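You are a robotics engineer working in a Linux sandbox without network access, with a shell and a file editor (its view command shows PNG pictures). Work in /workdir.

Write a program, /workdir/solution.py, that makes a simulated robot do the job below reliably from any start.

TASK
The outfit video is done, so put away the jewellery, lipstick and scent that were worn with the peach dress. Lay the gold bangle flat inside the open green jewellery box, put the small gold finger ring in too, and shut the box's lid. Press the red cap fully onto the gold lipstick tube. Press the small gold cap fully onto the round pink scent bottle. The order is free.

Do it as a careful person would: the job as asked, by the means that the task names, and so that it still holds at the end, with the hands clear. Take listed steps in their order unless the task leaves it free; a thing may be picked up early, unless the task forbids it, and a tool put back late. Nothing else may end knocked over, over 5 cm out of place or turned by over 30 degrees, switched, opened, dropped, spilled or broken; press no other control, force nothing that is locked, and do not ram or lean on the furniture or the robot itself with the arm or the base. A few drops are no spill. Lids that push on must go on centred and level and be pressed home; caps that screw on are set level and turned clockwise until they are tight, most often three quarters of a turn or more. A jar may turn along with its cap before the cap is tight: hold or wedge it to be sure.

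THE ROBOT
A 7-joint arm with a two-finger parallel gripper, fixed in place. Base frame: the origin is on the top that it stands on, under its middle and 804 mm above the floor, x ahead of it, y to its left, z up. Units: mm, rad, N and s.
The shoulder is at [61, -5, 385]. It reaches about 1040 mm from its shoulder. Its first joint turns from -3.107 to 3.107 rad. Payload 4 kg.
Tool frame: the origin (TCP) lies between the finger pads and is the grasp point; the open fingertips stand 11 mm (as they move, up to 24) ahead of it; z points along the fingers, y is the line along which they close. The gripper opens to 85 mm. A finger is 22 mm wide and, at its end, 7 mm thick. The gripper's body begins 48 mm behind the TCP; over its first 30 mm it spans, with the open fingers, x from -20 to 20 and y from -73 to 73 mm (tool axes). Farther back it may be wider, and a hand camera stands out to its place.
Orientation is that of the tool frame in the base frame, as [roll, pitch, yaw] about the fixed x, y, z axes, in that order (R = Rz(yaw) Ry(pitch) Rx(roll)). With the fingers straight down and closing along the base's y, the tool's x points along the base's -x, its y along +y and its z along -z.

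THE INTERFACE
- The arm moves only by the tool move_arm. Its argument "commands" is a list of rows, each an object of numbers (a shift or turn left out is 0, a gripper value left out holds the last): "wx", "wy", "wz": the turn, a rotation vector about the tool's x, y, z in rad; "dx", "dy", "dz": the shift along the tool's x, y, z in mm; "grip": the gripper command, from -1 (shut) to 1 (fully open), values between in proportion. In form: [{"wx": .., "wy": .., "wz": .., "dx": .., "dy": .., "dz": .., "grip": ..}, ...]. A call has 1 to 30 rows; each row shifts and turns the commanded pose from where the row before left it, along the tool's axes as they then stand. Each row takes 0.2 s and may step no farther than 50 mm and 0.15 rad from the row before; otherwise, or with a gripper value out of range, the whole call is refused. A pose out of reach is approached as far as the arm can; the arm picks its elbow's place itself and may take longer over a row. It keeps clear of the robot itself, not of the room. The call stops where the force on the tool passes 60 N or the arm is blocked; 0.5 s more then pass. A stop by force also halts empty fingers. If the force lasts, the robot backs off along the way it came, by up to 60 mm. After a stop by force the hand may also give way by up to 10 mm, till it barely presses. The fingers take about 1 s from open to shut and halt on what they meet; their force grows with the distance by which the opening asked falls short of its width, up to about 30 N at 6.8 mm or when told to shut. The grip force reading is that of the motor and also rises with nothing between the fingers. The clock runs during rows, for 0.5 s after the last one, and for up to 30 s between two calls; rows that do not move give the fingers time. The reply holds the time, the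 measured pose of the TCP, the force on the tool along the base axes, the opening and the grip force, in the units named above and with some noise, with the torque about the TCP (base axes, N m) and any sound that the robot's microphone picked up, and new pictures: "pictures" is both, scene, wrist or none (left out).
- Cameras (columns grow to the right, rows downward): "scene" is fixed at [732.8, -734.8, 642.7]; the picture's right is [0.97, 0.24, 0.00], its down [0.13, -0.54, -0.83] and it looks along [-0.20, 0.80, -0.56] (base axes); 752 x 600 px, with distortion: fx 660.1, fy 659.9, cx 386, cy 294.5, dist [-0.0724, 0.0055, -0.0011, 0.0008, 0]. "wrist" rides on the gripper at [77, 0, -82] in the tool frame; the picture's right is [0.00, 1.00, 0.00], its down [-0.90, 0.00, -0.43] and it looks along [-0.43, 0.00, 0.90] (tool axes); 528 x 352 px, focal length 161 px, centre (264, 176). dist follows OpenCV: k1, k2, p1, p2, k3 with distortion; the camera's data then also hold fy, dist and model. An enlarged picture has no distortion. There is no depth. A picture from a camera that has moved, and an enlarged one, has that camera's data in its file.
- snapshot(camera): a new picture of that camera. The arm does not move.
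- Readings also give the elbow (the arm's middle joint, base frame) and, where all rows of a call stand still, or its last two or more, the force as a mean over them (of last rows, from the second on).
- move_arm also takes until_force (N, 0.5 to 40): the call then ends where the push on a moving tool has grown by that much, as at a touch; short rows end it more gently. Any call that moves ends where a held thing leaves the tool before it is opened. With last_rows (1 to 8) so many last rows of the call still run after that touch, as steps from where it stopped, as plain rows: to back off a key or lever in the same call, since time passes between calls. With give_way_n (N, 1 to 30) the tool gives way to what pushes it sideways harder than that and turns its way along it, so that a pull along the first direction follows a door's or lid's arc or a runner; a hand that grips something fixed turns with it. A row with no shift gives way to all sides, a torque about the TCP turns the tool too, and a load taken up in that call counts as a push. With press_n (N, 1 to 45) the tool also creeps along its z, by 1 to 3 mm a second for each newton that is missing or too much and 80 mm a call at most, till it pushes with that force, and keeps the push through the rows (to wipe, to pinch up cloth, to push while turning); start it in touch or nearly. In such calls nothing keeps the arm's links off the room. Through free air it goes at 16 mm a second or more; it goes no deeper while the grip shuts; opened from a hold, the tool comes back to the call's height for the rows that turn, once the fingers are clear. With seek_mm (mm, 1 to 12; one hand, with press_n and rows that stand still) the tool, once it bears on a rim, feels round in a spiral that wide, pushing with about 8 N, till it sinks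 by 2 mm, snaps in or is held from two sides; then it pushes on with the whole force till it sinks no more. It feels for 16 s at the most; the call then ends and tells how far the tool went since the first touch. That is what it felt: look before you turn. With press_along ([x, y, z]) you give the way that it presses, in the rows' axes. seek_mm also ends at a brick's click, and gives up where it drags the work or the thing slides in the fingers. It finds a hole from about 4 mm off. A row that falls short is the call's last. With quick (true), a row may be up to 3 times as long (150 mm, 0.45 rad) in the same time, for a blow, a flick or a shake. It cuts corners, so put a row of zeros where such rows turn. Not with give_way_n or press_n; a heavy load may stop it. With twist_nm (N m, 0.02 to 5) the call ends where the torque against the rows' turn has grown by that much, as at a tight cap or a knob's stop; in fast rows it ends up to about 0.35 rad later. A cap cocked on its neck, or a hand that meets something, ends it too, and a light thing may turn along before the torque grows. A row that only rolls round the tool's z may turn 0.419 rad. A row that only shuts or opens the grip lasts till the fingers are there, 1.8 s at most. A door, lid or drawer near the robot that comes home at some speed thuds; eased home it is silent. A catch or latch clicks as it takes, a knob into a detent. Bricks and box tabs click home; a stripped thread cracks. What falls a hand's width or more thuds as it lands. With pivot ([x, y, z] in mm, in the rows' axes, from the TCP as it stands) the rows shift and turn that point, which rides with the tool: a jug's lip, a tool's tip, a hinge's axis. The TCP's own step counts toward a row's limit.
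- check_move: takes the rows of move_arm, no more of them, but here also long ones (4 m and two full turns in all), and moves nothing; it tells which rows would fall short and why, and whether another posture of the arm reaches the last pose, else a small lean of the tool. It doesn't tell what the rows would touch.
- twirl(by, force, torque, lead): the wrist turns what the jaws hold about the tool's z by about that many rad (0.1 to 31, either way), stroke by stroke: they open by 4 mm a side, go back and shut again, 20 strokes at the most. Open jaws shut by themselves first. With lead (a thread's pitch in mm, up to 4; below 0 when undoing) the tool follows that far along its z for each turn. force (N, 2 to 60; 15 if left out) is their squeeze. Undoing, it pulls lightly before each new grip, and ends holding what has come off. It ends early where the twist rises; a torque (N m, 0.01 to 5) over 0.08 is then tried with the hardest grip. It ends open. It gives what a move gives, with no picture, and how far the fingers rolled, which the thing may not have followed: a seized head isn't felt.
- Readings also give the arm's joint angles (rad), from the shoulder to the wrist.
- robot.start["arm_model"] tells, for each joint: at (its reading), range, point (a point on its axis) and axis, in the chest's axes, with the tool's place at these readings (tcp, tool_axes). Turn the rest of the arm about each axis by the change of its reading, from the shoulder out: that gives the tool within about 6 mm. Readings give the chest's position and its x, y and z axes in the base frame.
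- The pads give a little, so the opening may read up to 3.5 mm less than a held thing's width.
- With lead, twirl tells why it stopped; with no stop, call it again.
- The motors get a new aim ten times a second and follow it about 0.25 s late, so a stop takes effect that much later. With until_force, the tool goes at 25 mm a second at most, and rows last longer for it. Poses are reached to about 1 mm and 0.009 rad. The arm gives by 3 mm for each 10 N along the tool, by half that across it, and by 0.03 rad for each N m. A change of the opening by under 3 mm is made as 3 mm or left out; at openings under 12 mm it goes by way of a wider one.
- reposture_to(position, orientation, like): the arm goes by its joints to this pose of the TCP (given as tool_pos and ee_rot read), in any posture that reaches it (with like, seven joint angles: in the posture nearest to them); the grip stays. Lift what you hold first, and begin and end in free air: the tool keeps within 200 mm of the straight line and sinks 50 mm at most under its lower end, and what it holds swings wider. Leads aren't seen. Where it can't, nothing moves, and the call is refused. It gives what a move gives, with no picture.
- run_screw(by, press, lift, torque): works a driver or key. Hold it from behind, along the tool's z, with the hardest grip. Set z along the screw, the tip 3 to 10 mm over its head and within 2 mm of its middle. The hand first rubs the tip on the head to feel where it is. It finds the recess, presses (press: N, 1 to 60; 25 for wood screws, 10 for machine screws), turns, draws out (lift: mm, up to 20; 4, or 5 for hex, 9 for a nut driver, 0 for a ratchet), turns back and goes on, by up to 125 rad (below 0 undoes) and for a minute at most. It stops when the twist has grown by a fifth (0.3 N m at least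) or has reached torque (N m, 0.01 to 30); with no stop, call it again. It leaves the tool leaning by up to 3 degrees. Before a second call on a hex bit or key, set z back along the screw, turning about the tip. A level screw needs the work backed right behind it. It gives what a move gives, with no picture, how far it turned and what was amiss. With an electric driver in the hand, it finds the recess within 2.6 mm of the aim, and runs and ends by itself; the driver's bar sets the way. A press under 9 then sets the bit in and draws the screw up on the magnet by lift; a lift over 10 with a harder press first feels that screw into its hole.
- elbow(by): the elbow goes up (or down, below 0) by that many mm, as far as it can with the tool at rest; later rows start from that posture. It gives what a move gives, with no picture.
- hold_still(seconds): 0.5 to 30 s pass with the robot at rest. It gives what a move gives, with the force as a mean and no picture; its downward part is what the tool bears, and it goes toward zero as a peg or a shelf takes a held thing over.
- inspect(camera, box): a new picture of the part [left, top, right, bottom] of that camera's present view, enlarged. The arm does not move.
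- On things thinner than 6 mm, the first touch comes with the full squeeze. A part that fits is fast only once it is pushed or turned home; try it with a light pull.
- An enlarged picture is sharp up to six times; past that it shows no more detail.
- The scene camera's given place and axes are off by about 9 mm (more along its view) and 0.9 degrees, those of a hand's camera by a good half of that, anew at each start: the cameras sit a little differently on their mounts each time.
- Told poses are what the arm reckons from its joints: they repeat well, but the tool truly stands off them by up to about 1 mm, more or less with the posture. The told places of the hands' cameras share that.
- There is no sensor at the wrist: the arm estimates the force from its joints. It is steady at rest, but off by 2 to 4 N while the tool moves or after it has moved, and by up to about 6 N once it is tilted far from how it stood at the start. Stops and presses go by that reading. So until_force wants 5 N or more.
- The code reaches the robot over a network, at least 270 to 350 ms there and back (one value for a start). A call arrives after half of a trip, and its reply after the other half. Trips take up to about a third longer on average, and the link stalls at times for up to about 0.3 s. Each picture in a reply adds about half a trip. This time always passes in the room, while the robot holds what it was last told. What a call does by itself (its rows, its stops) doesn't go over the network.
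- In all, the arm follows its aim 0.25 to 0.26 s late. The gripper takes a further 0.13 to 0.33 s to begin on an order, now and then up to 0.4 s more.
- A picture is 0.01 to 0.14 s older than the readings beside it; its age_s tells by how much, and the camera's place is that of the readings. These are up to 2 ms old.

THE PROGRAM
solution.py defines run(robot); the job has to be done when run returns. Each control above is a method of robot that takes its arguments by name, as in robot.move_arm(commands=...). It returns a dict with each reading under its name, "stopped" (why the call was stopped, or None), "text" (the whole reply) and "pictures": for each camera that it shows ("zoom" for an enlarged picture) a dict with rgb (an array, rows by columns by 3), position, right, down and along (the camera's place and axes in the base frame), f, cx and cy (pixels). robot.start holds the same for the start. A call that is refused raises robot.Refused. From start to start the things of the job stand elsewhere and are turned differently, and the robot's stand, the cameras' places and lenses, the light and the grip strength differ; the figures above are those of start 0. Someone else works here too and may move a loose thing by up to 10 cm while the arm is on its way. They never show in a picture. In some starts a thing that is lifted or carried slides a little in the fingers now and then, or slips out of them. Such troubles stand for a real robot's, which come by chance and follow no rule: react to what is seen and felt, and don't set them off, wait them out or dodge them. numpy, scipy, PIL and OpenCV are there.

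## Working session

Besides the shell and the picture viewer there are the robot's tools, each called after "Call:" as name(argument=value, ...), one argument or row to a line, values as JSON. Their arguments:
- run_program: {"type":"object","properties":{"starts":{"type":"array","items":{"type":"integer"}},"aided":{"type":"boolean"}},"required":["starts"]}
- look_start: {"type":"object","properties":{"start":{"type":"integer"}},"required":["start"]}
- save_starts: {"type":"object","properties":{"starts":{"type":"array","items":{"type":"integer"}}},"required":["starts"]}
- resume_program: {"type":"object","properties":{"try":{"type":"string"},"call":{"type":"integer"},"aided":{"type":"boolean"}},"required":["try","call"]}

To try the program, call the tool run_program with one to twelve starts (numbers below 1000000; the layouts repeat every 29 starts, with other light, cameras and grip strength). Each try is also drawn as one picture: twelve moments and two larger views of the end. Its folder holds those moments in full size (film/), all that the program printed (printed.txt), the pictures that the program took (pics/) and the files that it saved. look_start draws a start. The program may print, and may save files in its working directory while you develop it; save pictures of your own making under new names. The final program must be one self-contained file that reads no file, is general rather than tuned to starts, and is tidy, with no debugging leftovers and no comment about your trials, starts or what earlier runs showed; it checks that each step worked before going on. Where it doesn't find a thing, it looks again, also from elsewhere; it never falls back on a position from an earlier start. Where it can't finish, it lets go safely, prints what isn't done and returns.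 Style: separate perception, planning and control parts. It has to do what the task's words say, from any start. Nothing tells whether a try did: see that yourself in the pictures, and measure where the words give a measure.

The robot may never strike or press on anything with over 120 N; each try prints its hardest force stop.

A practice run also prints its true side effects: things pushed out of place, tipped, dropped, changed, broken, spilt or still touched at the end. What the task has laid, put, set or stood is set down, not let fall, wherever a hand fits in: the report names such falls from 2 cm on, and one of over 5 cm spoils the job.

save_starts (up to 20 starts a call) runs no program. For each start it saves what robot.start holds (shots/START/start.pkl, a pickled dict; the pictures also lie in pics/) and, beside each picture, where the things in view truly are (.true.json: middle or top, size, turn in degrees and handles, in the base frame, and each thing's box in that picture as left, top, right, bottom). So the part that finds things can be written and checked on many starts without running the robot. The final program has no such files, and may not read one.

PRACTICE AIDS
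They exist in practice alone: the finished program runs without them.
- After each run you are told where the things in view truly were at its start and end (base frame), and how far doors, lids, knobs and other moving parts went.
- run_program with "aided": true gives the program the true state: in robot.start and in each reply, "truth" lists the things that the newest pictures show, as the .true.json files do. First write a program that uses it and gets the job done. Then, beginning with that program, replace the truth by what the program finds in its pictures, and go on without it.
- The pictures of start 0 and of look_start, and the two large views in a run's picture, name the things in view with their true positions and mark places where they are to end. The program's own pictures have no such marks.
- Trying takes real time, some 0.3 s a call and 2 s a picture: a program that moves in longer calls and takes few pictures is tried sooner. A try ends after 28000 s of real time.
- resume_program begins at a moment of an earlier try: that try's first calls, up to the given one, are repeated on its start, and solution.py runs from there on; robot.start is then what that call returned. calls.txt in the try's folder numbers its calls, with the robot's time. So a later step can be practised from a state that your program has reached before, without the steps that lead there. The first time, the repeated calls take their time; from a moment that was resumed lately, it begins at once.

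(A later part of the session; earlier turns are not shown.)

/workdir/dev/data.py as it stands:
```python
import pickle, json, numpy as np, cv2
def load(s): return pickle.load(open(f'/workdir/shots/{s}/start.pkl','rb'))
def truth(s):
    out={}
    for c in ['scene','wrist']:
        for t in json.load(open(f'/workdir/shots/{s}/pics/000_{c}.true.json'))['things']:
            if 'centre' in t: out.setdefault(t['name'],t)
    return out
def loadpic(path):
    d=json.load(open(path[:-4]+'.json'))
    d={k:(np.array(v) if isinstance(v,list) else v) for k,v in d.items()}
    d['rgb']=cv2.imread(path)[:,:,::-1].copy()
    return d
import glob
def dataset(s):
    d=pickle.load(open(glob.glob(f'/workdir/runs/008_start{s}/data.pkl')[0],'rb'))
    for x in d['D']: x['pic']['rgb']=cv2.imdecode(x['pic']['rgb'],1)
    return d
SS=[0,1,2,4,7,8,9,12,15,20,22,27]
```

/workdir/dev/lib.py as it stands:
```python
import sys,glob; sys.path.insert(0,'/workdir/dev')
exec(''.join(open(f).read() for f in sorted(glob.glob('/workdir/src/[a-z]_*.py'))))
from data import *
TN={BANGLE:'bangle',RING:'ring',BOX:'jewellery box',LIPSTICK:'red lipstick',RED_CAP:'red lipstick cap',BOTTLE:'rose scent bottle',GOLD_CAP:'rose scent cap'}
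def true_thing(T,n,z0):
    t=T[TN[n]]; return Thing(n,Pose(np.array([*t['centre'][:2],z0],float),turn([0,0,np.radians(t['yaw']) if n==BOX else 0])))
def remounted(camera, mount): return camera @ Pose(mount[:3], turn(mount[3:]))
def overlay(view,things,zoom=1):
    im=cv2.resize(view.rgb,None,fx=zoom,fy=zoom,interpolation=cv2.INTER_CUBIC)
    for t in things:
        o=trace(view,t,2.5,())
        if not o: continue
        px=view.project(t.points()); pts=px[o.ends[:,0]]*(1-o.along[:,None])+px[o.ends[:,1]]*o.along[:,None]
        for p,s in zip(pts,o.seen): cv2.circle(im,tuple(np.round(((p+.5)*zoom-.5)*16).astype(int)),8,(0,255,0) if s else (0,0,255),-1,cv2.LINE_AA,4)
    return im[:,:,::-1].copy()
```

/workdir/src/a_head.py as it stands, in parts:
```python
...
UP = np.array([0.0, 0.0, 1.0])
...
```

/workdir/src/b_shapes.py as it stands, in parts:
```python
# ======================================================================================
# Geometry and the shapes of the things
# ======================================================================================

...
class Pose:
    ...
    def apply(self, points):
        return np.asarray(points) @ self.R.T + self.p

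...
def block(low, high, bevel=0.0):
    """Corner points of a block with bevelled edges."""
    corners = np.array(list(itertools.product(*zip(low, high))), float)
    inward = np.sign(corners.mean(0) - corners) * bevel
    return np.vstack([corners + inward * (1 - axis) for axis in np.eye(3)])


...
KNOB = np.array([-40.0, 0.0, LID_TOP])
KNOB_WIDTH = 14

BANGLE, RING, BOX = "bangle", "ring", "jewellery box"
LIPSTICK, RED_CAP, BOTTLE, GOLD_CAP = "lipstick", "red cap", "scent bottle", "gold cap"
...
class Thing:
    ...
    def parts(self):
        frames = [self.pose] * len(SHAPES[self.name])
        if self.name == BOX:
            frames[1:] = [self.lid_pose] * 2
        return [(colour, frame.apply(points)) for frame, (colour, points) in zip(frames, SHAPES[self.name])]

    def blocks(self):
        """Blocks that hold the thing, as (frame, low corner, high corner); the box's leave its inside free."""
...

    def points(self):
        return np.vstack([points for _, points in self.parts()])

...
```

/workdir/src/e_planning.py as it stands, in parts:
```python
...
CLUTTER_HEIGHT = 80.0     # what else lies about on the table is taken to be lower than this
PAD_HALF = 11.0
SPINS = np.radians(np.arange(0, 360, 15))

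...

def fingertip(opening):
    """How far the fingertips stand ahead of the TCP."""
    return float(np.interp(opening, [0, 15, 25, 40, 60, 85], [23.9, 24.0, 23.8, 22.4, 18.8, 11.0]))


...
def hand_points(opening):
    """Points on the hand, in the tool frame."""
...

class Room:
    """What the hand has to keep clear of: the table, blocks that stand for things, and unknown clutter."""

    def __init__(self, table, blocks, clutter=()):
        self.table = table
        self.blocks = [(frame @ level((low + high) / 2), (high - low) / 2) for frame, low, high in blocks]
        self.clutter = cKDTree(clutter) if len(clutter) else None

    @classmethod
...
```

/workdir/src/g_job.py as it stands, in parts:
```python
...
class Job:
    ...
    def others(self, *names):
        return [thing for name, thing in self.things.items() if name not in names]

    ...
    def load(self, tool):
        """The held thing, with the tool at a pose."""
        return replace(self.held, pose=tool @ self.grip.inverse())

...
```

View /tmp/t.png

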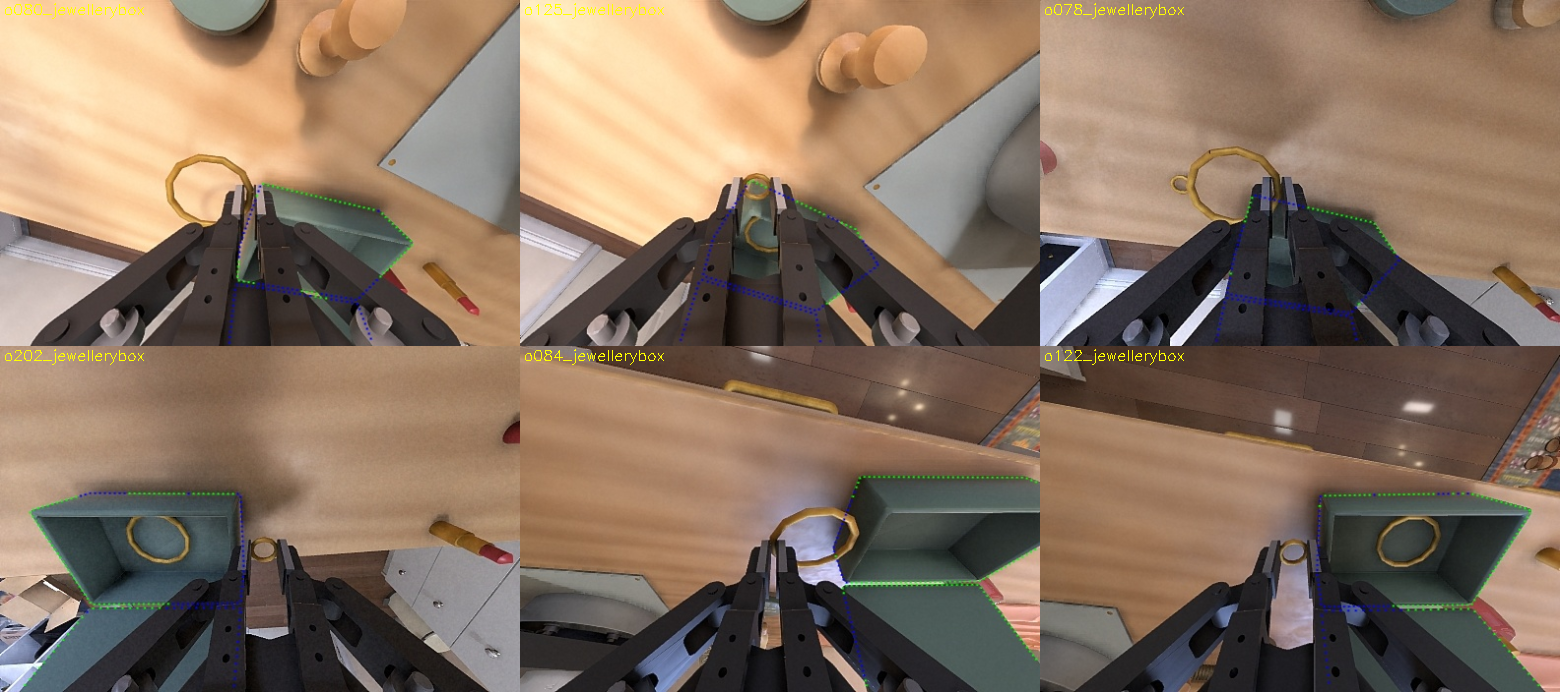

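```bash
cd /workdir; awk '/> shut_lid/{f=1} /> cap red/{f=0} f' runs/016_start14/log.txt | cut -c1-210; awk '/> press/{f=1} /< press/{f=0} f' runs/016_start14/log.txt | cut -c1-110; cat dev/plan1.py; cat dev/lay.py
```

```text
> shut_lid #132 cpu 22
> locate jewellery box #132 cpu 22
> search jewellery box #132 cpu 22
   #133 t 283.5 rows 29   [462.3, -60.6, 345.2] [3.14, -0.525, -0.157] f [1.0, 0.6, 3.3] w 31.6 q [-0.3  0.  -0.1  2.2  0.   0.4 -0. ]  
   #134 detect jewellery box [(0.66, [616.0, -89.0, 34.0])]
   #135 fit jewellery box 1 sup 0.94 [619.62 -90.69  -7.29] moved [ 4.25  0.9  -4.23] rot [ 0.    0.   -5.49] lid 101.1 ERR [ 3.62  0.31 -3.29] tilt 0
   #136 t 286.3 rows 1 g=-0.29  [462.4, -60.8, 345.1] [3.14, -0.525, -0.157] f [1.1, 0.5, 3.3] w 31.6 q [-0.3  0.  -0.1  2.2  0.   0.4 -0. ]  
> measure jewellery box #136 cpu 23
   #137 t 293.3 rows 30   [609.4, -138.1, 241.3] [3.134, 0.272, -2.066] f [1.9, 0.6, 2.2] w 31.6 q [-0.3  0.7  0.1  1.4 -0.4  1.1 -1.5]  
   #138 t 295.0 rows 4   [623.6, -147.5, 231.4] [-3.141, 0.349, -2.26] f [1.0, 0.9, 2.4] w 31.6 q [-0.4  0.7  0.1  1.4 -0.5  1.  -1.5]  
   #140 t 297.4 rows 5   [569.3, -101.8, 231.5] [3.142, 0.349, -2.258] f [2.5, 1.8, -0.5] w 31.6 q [-0.3  0.6  0.1  1.7 -0.5  0.8 -1.5]  
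   #141 fit jewellery box 2 sup 0.96 [616.61 -91.27  -2.63] moved [-3.04 -3.8   4.66] rot [ 0.    0.   -0.02] lid 100.2 ERR [ 0.61 -0.27  1.37] tilt 0
   #142 t 300.6 rows 9   [545.7, -192.1, 193.1] [3.135, 0.454, -2.192] f [1.3, -0.9, 0.7] w 31.6 q [-0.6  0.7  0.   1.6 -0.6  0.9 -1.1]  
   #143 t 301.7 rows 1   [545.5, -190.4, 195.0] [3.141, 0.445, -2.188] f [2.1, -0.1, 0.7] w 31.6 q [-0.6  0.7  0.   1.6 -0.6  0.9 -1.2]  
   #144 t 302.8 rows 1   [545.6, -192.0, 193.0] [-3.137, 0.45, -2.187] f [1.5, 0.2, 0.5] w 31.6 q [-0.6  0.7 -0.   1.6 -0.6  0.9 -1.1]  
   #145 t 303.8 rows 1   [544.3, -190.4, 194.4] [3.137, 0.452, -2.198] f [1.2, -0.4, 0.6] w 31.6 q [-0.6  0.7  0.   1.6 -0.6  0.9 -1.1]  
   #146 t 304.9 rows 1   [545.6, -191.8, 194.5] [3.138, 0.452, -2.187] f [1.4, -1.4, 1.5] w 31.6 q [-0.6  0.7  0.   1.6 -0.6  0.9 -1.1]  
   #147 t 307.7 rows 10  F [556.8, -174.7, 152.0] [-3.14, 0.447, -2.194] f [1.7, -0.5, 1.2] w 31.6 q [-0.6  0.8 -0.   1.6 -0.6  0.8 -1.1]  
   #148 t 308.7 rows 1   [556.9, -175.7, 154.6] [-3.138, 0.445, -2.194] f [1.8, 1.0, 0.1] w 31.6 q [-0.6  0.8 -0.   1.6 -0.6  0.8 -1.1]  
   #149 t 310.4 rows 1 g=-1.00  [556.6, -175.4, 154.3] [-3.133, 0.452, -2.182] f [1.0, 1.0, -0.6] w 14.4 q [-0.6  0.8 -0.   1.6 -0.6  0.8 -1.1]  
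   #150 t 317.2 rows 30   [627.2, -77.5, 124.9] [3.135, 0.115, -2.196] f [3.9, 2.4, 1.2] w 14.4 q [-0.1  0.9  0.2  1.4 -0.4  0.8 -1.7]  
   #151 t 320.0 rows 6   [634.7, -67.0, 101.9] [3.136, 0.045, -2.197] f [-0.3, 1.1, -1.5] w 14.4 q [ 0.   1.   0.3  1.4 -0.4  0.8 -1.8]  
   #152 t 322.5 rows 7  F [637.3, -63.6, 87.4] [3.142, 0.009, -2.189] f [1.6, 1.5, 4.3] w 14.4 q [ 0.   1.   0.3  1.3 -0.4  0.8 -1.8] thud stopped in row 7: the force on the tool changed by as much as was asked
   #153 t 324.7 rows 1 g=-0.29  [636.7, -63.7, 87.2] [3.142, 0.009, -2.189] f [1.6, 0.7, 1.6] w 30.4 q [ 0.   1.   0.3  1.4 -0.4  0.8 -1.8]  
   #154 t 326.2 rows 3   [636.0, -63.8, 136.6] [3.142, 0.009, -2.189] f [0.6, 1.2, 0.9] w 30.4 q [ 0.1  0.9  0.3  1.3 -0.3  0.9 -1.8]  
> measure jewellery box #154 cpu 23
   #155 t 328.5 rows 7   [660.9, -97.0, 240.1] [-3.14, 0.007, -2.189] f [3.0, 0.8, 0.2] w 30.4 q [ 0.   0.9  0.4  1.1 -0.3  1.2 -1.8]  
   #157 t 330.8 rows 5   [603.4, -54.9, 239.3] [-3.14, 0.009, -2.189] f [0.9, 0.2, -0.7] w 30.4 q [ 0.1  0.7  0.4  1.4 -0.3  1.1 -1.9]  
   #158 fit jewellery box 2 sup 0.99 [616.85 -93.71  -1.85] moved [-0.05 -0.41  0.77] rot [0.   0.   0.27] lid 0.2 ERR [-0.15 -0.71  2.15] tilt 0
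> press #186 cpu 24
   #187 t 384.6 rows 1   [155.9, 335.0, 84.6] [-3.138, 0.351, 0.26] f [0.6, 1.1, -1.3] w 19.2 q [ 0.8  0.9 -0.
   #188 t 385.6 rows 1   [156.1, 335.0, 83.4] [-3.14, 0.342, 0.26] f [-0.7, 0.8, -0.4] w 19.2 q [ 0.8  0.9 -0.
   #189 t 386.6 rows 1   [156.0, 333.9, 81.3] [-3.14, 0.342, 0.26] f [-0.5, 0.1, -0.3] w 19.2 q [ 0.8  0.9 -0.
   #190 t 387.7 rows 1   [154.8, 334.8, 80.4] [-3.14, 0.342, 0.26] f [-0.5, 0.6, 0.4] w 19.2 q [ 0.8  0.9 -0.4
   #191 t 388.8 rows 1   [156.4, 334.7, 78.0] [-3.138, 0.351, 0.252] f [0.3, 0.2, 0.3] w 19.2 q [ 0.8  0.9 -0.
   #192 t 389.8 rows 1   [155.9, 334.7, 74.8] [-3.141, 0.338, 0.262] f [0.8, 0.2, -0.1] w 19.2 q [ 0.8  0.9 -0
   #193 t 390.9 rows 1   [156.0, 334.8, 72.2] [-3.14, 0.347, 0.255] f [1.2, 0.5, -1.1] w 19.2 q [ 0.8  0.9 -0.
   #194 t 391.9 rows 1   [155.9, 334.4, 69.4] [-3.14, 0.347, 0.255] f [1.2, 1.0, 0.0] w 19.2 q [ 0.8  0.9 -0.3
   #195 t 392.9 rows 1   [155.8, 334.6, 67.2] [-3.142, 0.339, 0.264] f [-0.1, 0.6, 3.8] w 19.2 q [ 0.8  0.9 -0
   #196 t 394.0 rows 1   [155.9, 334.8, 67.0] [3.142, 0.347, 0.255] f [-0.2, 1.1, 6.0] w 19.2 q [ 0.8  0.9 -0.
   #197 t 395.0 rows 1   [155.7, 335.0, 65.9] [3.14, 0.338, 0.255] f [1.3, -0.4, 9.0] w 19.2 q [ 0.8  0.9 -0.3
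> press #232 cpu 25
   #233 t 451.4 rows 1   [654.9, -254.1, 99.3] [3.138, -0.358, 0.263] f [0.8, 0.7, 1.5] w 21.2 q [-0.8  1.  -0
   #234 t 452.6 rows 1   [654.1, -254.1, 97.3] [-3.135, -0.351, 0.26] f [1.3, 0.3, 1.7] w 21.2 q [-0.8  1.1 -0
   #235 t 453.6 rows 1   [654.6, -254.2, 96.2] [3.138, -0.358, 0.264] f [0.1, -0.3, 2.8] w 21.2 q [-0.8  1.  -
   #236 t 454.7 rows 1   [654.4, -254.2, 94.8] [3.138, -0.358, 0.264] f [-0.9, 0.3, 2.2] w 21.2 q [-0.8  1.1 -
   #237 t 455.7 rows 1   [653.6, -254.6, 92.6] [3.138, -0.358, 0.264] f [-0.1, 1.1, 3.4] w 21.2 q [-0.8  1.1 -
   #238 t 456.8 rows 1   [654.7, -254.5, 89.8] [3.138, -0.358, 0.264] f [1.4, 1.2, 2.9] w 21.2 q [-0.8  1.1 -0
   #239 t 457.8 rows 1   [654.3, -253.5, 88.5] [3.129, -0.347, 0.267] f [2.3, 0.7, 2.7] w 21.2 q [-0.7  1.1 -0
   #240 t 458.9 rows 1   [654.5, -254.9, 86.8] [3.14, -0.357, 0.264] f [1.1, 1.3, 2.4] w 21.2 q [-0.8  1.1 -0.
   #241 t 460.1 rows 1   [654.4, -254.1, 86.4] [3.138, -0.357, 0.264] f [0.5, 1.0, 3.8] w 21.2 q [-0.8  1.1 -0
   #242 t 461.2 rows 1   [654.6, -254.2, 86.3] [3.138, -0.357, 0.264] f [-0.4, 1.6, 7.5] w 21.2 q [-0.8  1.1 -
   #243 t 462.2 rows 1   [654.8, -254.4, 86.3] [3.138, -0.36, 0.263] f [-1.1, 1.8, 9.1] w 21.2 q [-0.8  1.1 -0
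   #244 t 463.2 rows 1   [654.9, -254.3, 86.1] [3.135, -0.356, 0.265] f [-1.0, 1.8, 11.8] w 21.2 q [-0.8  1.1 
   #245 t 464.3 rows 1   [654.5, -254.1, 85.0] [-3.141, -0.354, 0.262] f [-0.8, 0.9, 10.6] w 21.2 q [-0.8  1.1
from lay import *
import time
seat=Pose(np.array([77,0,-81.5]),np.array([[0,1,0],[-.9027,0,-.4301],[-.4301,0,.9027]]).T)
for s in eval(sys.argv[1]):
    T,z0=fullT(s); th={n:true_thing(T,n,z0) for n in TN if TN[n] in T}; t0=time.time(); o=[]
    oth=lambda *x:[t for n,t in th.items() if n not in x]
    d=lambda v:'%4.1f/%2d'%(twist_of(v.pose),np.degrees(np.arccos(min(1,-v.pose.R[2,2]))))
    for n in (BANGLE,RING,BOX,RED_CAP,GOLD_CAP):
        if n not in th: continue
        try:
            if n==BOX:
                P=plan_closing(th[BOX],Room.among(z0,oth(BOX))); o.append('lid '+d(Visit(P[1],0))+d(Visit(P[-1],0))); th[BOX]=replace(th[BOX],lid=0); continue
            base=SOCKETS[n].base if n in SOCKETS else None
            spots=floor_spots(th[BOX],th[BANGLE] if n==RING else None) if not base else [(0,th[base].pose.shifted(UP*SOCKETS[n].home))]
            r1=Room.among(z0,oth(n)); r2=Room.among(z0,oth(n,base,*([BANGLE] if n==RING else []))); v=plan_transfer(th[n],r1,spots,r2)[0]
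            grip=th[n].pose.inverse()@v.pose; c,w=plan_placing(n,grip,spots,r2); body=carried_body(n,grip)
            gate=w.hover if base else plan_gate(w.hover,Thing(n,w.hover@grip.inverse()),th[BOX],v.hover,body,r2)
            rt=plan_route(v.hover,twist_of(v.hover),gate,body,Room.among(z0,oth(n)),th[BOX]); ps=np.array([p.p for p in [v.hover]+rt])
            o.append('len %d top %d out %d gate %s'%(np.linalg.norm(np.diff(ps,axis=0),axis=1).sum(),ps[:,2].max(),outside(th[BOX],ps).min(),th[BOX].pose.local(gate.p)[:2].round().astype(int) if not base else ''))
            th[n]=Thing(n,w.pose@grip.inverse()); continue
            o.append('%s %s g%2d > %s g%2d'%(n[:4],d(v),r1.gaps(v.pose.apply(hand_points(HOLDS[n].opening))),d(w),r2.gaps(w.pose.apply(body)))+(str(th[BOX].pose.local((w.pose@grip.inverse()).p)[:2].round().astype(int)) if not base else ''))
            th[n]=Thing(n,w.pose@grip.inverse())
        except Setback as e: o.append(n+' FAIL '+str(e))
    print('%2d'%s,' | '.join(o),'%.0fs'%(time.time()-t0))
from lib import *
def fullT(s):
    T=truth(s); z0=T['jewellery box']['foot_top_z'][0]
    loc={'polish tin':(0,0),'red lipstick cap':(-99,382),'rose scent cap':(431,-63)}
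    ref=[n for n in loc if n in T]
    if not ref: return T,z0
    ref=ref[0]
    for n,h in [('red lipstick cap',20),('rose scent cap',11)]:
        if n not in T:
            d=Rotation.from_euler('z',T[ref]['yaw']-135,degrees=True).apply([*(np.array(loc[n])-loc[ref]),0])
            T[n]=dict(centre=[T[ref]['centre'][0]+d[0],T[ref]['centre'][1]+d[1],z0+h])
    return T,z0
if __name__=='__main__':
  for s in range(29):
    T,z0=fullT(s); o=[]
    for n in TN:
        if TN[n] not in T: o.append(n[:4]+' ?'); continue
        c=T[TN[n]]['centre']; az=np.degrees(np.arctan2(c[1],c[0]-60))
        o.append('%s %3d@%4d'%(n[:5],np.hypot(c[0]-60,c[1]),az)+(' y%4d'%((T[TN[n]]['yaw']-az+180)%360-180) if n==BOX else ''))
    print('%2d'%s,int(z0),'|'.join(o))
```

```bash
cd /workdir; cp -r src dev/src_016; python - <<'E'
import re
def sub(path, old, new, count=1):
    s=open(path).read(); assert s.count(old)>=1, (path, old[:60]); assert count!=1 or s.count(old)==1,(path,old[:60]); open(path,'w').write(s.replace(old,new))
P='src/e_planning.py'; s=open(P).read()
# move the hand model to the shapes part
a=s.index('def fingertip(opening):'); b=s.index('class Room:')
hand=s[a:b]; s=s[:a]+s[b:]; s=s.replace('PAD_HALF = 11.0\n',''); open(P,'w').write(s)
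open('src/b_shapes.py','a').write('\n'+hand+'''def hand_screens(opening):
    """The two halves of the hand that stand in its camera's view, as convex point sets in the tool frame."""
    points = hand_points(opening)
    points = points[points[:, 2] > -70] * [1.1, 1, 1] + UP
    return [points[points[:, 1] * side >= 0] for side in (-1, 1)]


''')
sub('src/b_shapes.py','KNOB_WIDTH = 14\n','KNOB_WIDTH = 14\nPAD_HALF = 11.0\n')
sub('src/b_shapes.py','# Geometry and the shapes of the things\n','# Geometry, and the shapes of the things and of the hand\n')
sub('src/b_shapes.py','''    def points(self):
        return np.vstack''','''    def screens(self):
        """Convex point sets with which the thing may hide others."""
        if self.name == BOX:
            return [frame.apply(block(low, high)) for frame, low, high in self.blocks()]
        return [points for _, points in self.parts()]

    def points(self):
        return np.vstack''')
E
tail -c 1500 src/b_shapes.py | head -40; cat dev/lib.py
```

```text
ock."""
    axes = [np.linspace(a, b, int(np.ceil((b - a) / step)) + 1) for a, b in zip(low, high)]
    grid = np.array(list(itertools.product(*axes)))
    return grid[np.any(np.isclose(grid, low) | np.isclose(grid, high), axis=1)]


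@lru_cache(maxsize=None)
def hand_points(opening):
    """Points on the hand, in the tool frame."""
    tip, pad, knuckle = fingertip(opening), opening / 2, 63 + opening / 9
    finger = np.array([(11, pad, tip - 38), (11, pad, tip), (11, pad + 7.5, tip), (11, pad + 7.5, tip - 6),
                       (11, pad + 14, tip - 9), (11, pad + 20, tip - 33), (14, pad + 32, tip - 45),
                       (20, knuckle, -56), (20, knuckle, -92)])
    edge = np.vstack([np.linspace(a, b, int(np.linalg.norm(b - a) / 6) + 2) for a, b in zip(finger, finger[1:])])
    fingers = [edge * [x, y, 1] for x in (-1, 0, 1) for y in (-1, 1)]
    body = lathe((22, -45), (30, -62), (39, -75), (39, -100), (42, -120), (49, -140), (49, -165), (49, -200))[::2]
    fittings = [surface((64, -18, -120), (108, 18, -74), 13), surface((30, -50, -167), (82, 50, -132), 20),
                surface((-60, -20, -123), (-38, 20, -85), 14)]
    return np.vstack([*fingers, body, *fittings])


def hand_screens(opening):
    """The two halves of the hand that stand in its camera's view, as convex point sets in the tool frame."""
    points = hand_points(opening)
    points = points[points[:, 2] > -70] * [1.1, 1, 1] + UP
    return [points[points[:, 1] * side >= 0] for side in (-1, 1)]


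import sys,glob; sys.path.insert(0,'/workdir/dev')
exec(''.join(open(f).read() for f in sorted(glob.glob('/workdir/src/[a-z]_*.py'))))
from data import *
TN={BANGLE:'bangle',RING:'ring',BOX:'jewellery box',LIPSTICK:'red lipstick',RED_CAP:'red lipstick cap',BOTTLE:'rose scent bottle',GOLD_CAP:'rose scent cap'}
def true_thing(T,n,z0):
    t=T[TN[n]]; return Thing(n,Pose(np.array([*t['centre'][:2],z0],float),turn([0,0,np.radians(t['yaw']) if n==BOX else 0])))
def remounted(camera, mount): return camera @ Pose(mount[:3], turn(mount[3:]))
def overlay(view,things,zoom=1):
    im=cv2.resize(view.rgb,None,fx=zoom,fy=zoom,interpolation=cv2.INTER_CUBIC)
    for t in things:
        o=trace(view,t,2.5,())
        if not o: continue
        px=view.project(t.points()); pts=px[o.ends[:,0]]*(1-o.along[:,None])+px[o.ends[:,1]]*o.along[:,None]
        for p,s in zip(pts,o.seen): cv2.circle(im,tuple(np.round(((p+.5)*zoom-.5)*16).astype(int)),8,(0,255,0) if s else (0,0,255),-1,cv2.LINE_AA,4)
    return im[:,:,::-1].copy()
```

```bash
cd /workdir; python - <<'E'
import json,glob
names={}
for f in glob.glob('shots/*/pics/*scene*.true.json'):
    d=json.load(open(f)); d=d if isinstance(d,list) else d.get('things',d)
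    for t in d: names.setdefault(t['name'],[]).append(t)
for n,v in names.items(): print(n,len(v),{k:v[0][k] for k in v[0] if k in('centre','size','yaw','foot_top_z')})
E
python dev/lay.py; ls runs/016_start5/pics | head -5
```

```text
bangle 29 {'centre': [600.0, -209.0, -1.0], 'size': [75.0, 75.0, 8.0], 'yaw': 110.0, 'foot_top_z': [-5.0, 3.0]}
jewellery box 58 {'size': [92.0, 140.0], 'yaw': 105.0}
ring 29 {'centre': [529.0, 23.0, -2.0], 'size': [28.0, 24.0, 5.0], 'yaw': -54.0, 'foot_top_z': [-5.0, 1.0]}
jewellery box lid 29 {'centre': [376.0, 119.0, 105.0]}
red lipstick 29 {'centre': [293.0, 221.0, 28.0], 'size': [19.0, 19.0, 63.0], 'yaw': 133.0, 'foot_top_z': [-4.0, 59.0]}
rose scent bottle 29 {'centre': [914.0, -327.0, 31.0], 'size': [48.0, 48.0, 69.0], 'yaw': -179.0, 'foot_top_z': [-4.0, 65.0]}
polish lid 20 {'centre': [339.0, -170.0, 11.0], 'size': [81.0, 79.0, 11.0], 'yaw': 135.0, 'foot_top_z': [6.0, 17.0]}
polish tin 18 {'centre': [339.0, -170.0, 4.0], 'size': [71.0, 71.0, 16.0], 'yaw': 135.0, 'foot_top_z': [-4.0, 12.0]}
polish dauber 20 {'centre': [283.0, -99.0, 33.0], 'size': [40.0, 40.0, 74.0], 'yaw': 135.0, 'foot_top_z': [-4.0, 70.0]}
rose scent cap 4 {'centre': [771.0, -233.0, 7.0], 'size': [21.0, 21.0, 22.0], 'yaw': 135.0, 'foot_top_z': [-4.0, 18.0]}
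shoe brush 19 {'centre': [230.0, -194.0, 16.0], 'size': [150.0, 46.0, 40.0], 'yaw': 140.0, 'foot_top_z': [-4.0, 36.0]}
third bench drawer 6 {'centre': [410.0, -67.0, -131.0]}
boot lace end 29 {'centre': [244.0, -377.0, 177.0]}
laced boot 9 {'centre': [647.0, 481.0, 118.0], 'size': [251.0, 86.0, 235.0], 'yaw': 90.0, 'foot_top_z': [0.0, 235.0]}
red lipstick cap 18 {'centre': [311.0, 212.0, 16.0], 'size': [19.0, 19.0, 40.0], 'yaw': 135.0, 'foot_top_z': [-4.0, 36.0]}
glass spray 2 {'centre': [78.0, -304.0, 553.0], 'size': [111.0, 58.0, 270.0], 'yaw': 135.0, 'foot_top_z': [418.0, 688.0]}
 0 -4 bangl 668@ -20|ring 574@  -1|jewel 453@  12 y  47|lipst 388@  47|red c 328@  40|scent 754@ -12|gold  815@ -16
 1 -4 bangl 628@  40|ring 463@  23|jewel 436@  51 y-173|lipst 299@  39|red c 322@  97|scent 876@  28|gold  752@  30
 2 -4 bangl 625@  35|ring 514@  27|jewel 461@  53 y  70|lipst 297@  70|red c 325@  79|scent 787@  32|gold  840@  26
 3 -4 bangl 579@ -21|ring 469@   2|jewel 338@   8 y  96|lipst 321@  43|red c 278@  49|scent 914@ -20|gold  748@ -18
 4 -4 bangl 748@  -5|ring 645@  -1|jewel 593@  -9 y-128|lipst 344@  46|red c 377@  40|scent 869@ -20|gold  839@ -13
 5 -4 bangl 646@ -21|ring 633@ -11|jewel 557@   2 y  37|lipst 431@  37|red c 328@  40|scent 755@ -18|gold  815@ -16
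 6 -4 bangl 675@ -12|ring 555@  -4|jewel 509@  12 y  60|lipst 310@   4|red c 377@  40|scent 833@ -24|gold  839@ -13
 7 -4 bangl 639@  40|ring 658@  30|jewel 407@  54 y  40|lipst 492@  61|red c 322@  97|scent 846@  19|gold  752@  30
 8 0 bangl 414@   8|ring 340@  12|jewel 643@  -3 y-173|lipst 900@   5|red c 920@  -1|scent 257@  18|gold  243@ -19
 9 -4 bangl 736@ -15|ring 538@ -10|jewel 473@   4 y 121|lipst 320@ -12|red c 336@  31|scent 857@ -27|gold  858@ -18
10 -4 bangl 703@ -12|ring 532@ -11|jewel 469@   1 y  97|lipst 274@  25|red c 385@  33|scent 890@ -20|gold  883@ -15
11 -4 bangl 658@  -1|ring 675@ -14|jewel 372@  22 y-163|lipst 463@  48|red  ?|scent 755@ -11|gold ?
12 0 bangl 729@  32|ring 626@  20|jewel 483@  49 y -84|lipst 249@  58|red c 320@  88|scent 957@  26|gold  796@  28
13 -4 bangl 572@ -17|ring 719@  -9|jewel 523@   0 y 168|lipst 371@  61|red c 328@  40|scent 873@ -25|gold  815@ -16
14 -4 bangl 801@ -22|ring 642@ -29|jewel 563@  -9 y-116|lipst 343@  74|red c 278@  49|scent 650@ -22|gold  748@ -18
15 0 bangl 428@ -11|ring 560@  -7|jewel 602@   4 y-112|lipst 768@   2|red c 920@  -1|scent 408@   0|gold  244@ -19
16 -4 bangl 591@ -21|ring 539@  -7|jewel 340@  -1 y -47|lipst 260@  22|red c 278@  49|scent 714@ -28|gold  747@ -18
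17 -4 bangl 684@  -2|ring 572@ -26|jewel 517@  13 y -73|lipst 324@  36|red c 385@  33|scent 817@ -23|gold  883@ -15
18 0 bangl 772@ -24|ring 345@ -20|jewel 405@  14 y  51|lipst 277@  -3|red c 288@  29|scent 853@ -33|gold  837@ -21
19 -4 bangl 667@ -20|ring 481@ -21|jewel 388@  24 y -77|lipst 501@  13|red c 328@  40|scent 599@  -9|gold  815@ -16
20 -4 bangl 490@ -16|ring 596@ -28|jewel 289@  19 y  35|lipst 264@  66|red c 278@  49|scent 733@ -26|gold  748@ -18
21 -4 bangl 626@ -16|ring 484@ -11|jewel 327@  19 y  22|lipst 268@ -13|red c 279@  39|scent 888@ -30|gold  792@ -19
22 0 bangl 703@ -16|ring 403@ -20|jewel 452@  -4 y -16|lipst 288@   2|red c 288@  29|scent 959@ -30|gold  837@ -21
23 -4 bangl 747@  -8|ring 653@  -2|jewel 503@   7 y 139|lipst 465@  33|red c 378@  40|scent 617@ -17|gold  839@ -13
24 -4 bangl 733@ -11|ring 605@  -4|jewel 462@   6 y  12|lipst 456@  28|red c 328@  40|scent 857@ -21|gold  815@ -16
25 -4 bangl 580@  -7|ring 535@   0|jewel 392@   0 y-130|lipst 467@   9|red c 328@  40|scent 596@ -20|gold  815@ -16
26 -4 bangl 552@   0|ring 453@  11|jewel 407@  -1 y-131|lipst 434@  27|red c 328@  40|scent 910@ -19|gold  815@ -16
27 -4 bangl 733@  -6|ring 615@   0|jewel 466@   4 y 147|lipst 454@  24|red c 385@  33|scent 847@ -21|gold  883@ -15
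28 -4 bangl 636@ -15|ring 607@  -5|jewel 329@  11 y  -5|lipst 394@  45|red  ?|scent 771@ -25|gold ?
000_scene.json
000_scene.png
000_wrist.json
000_wrist.png
004_zoom.json
```

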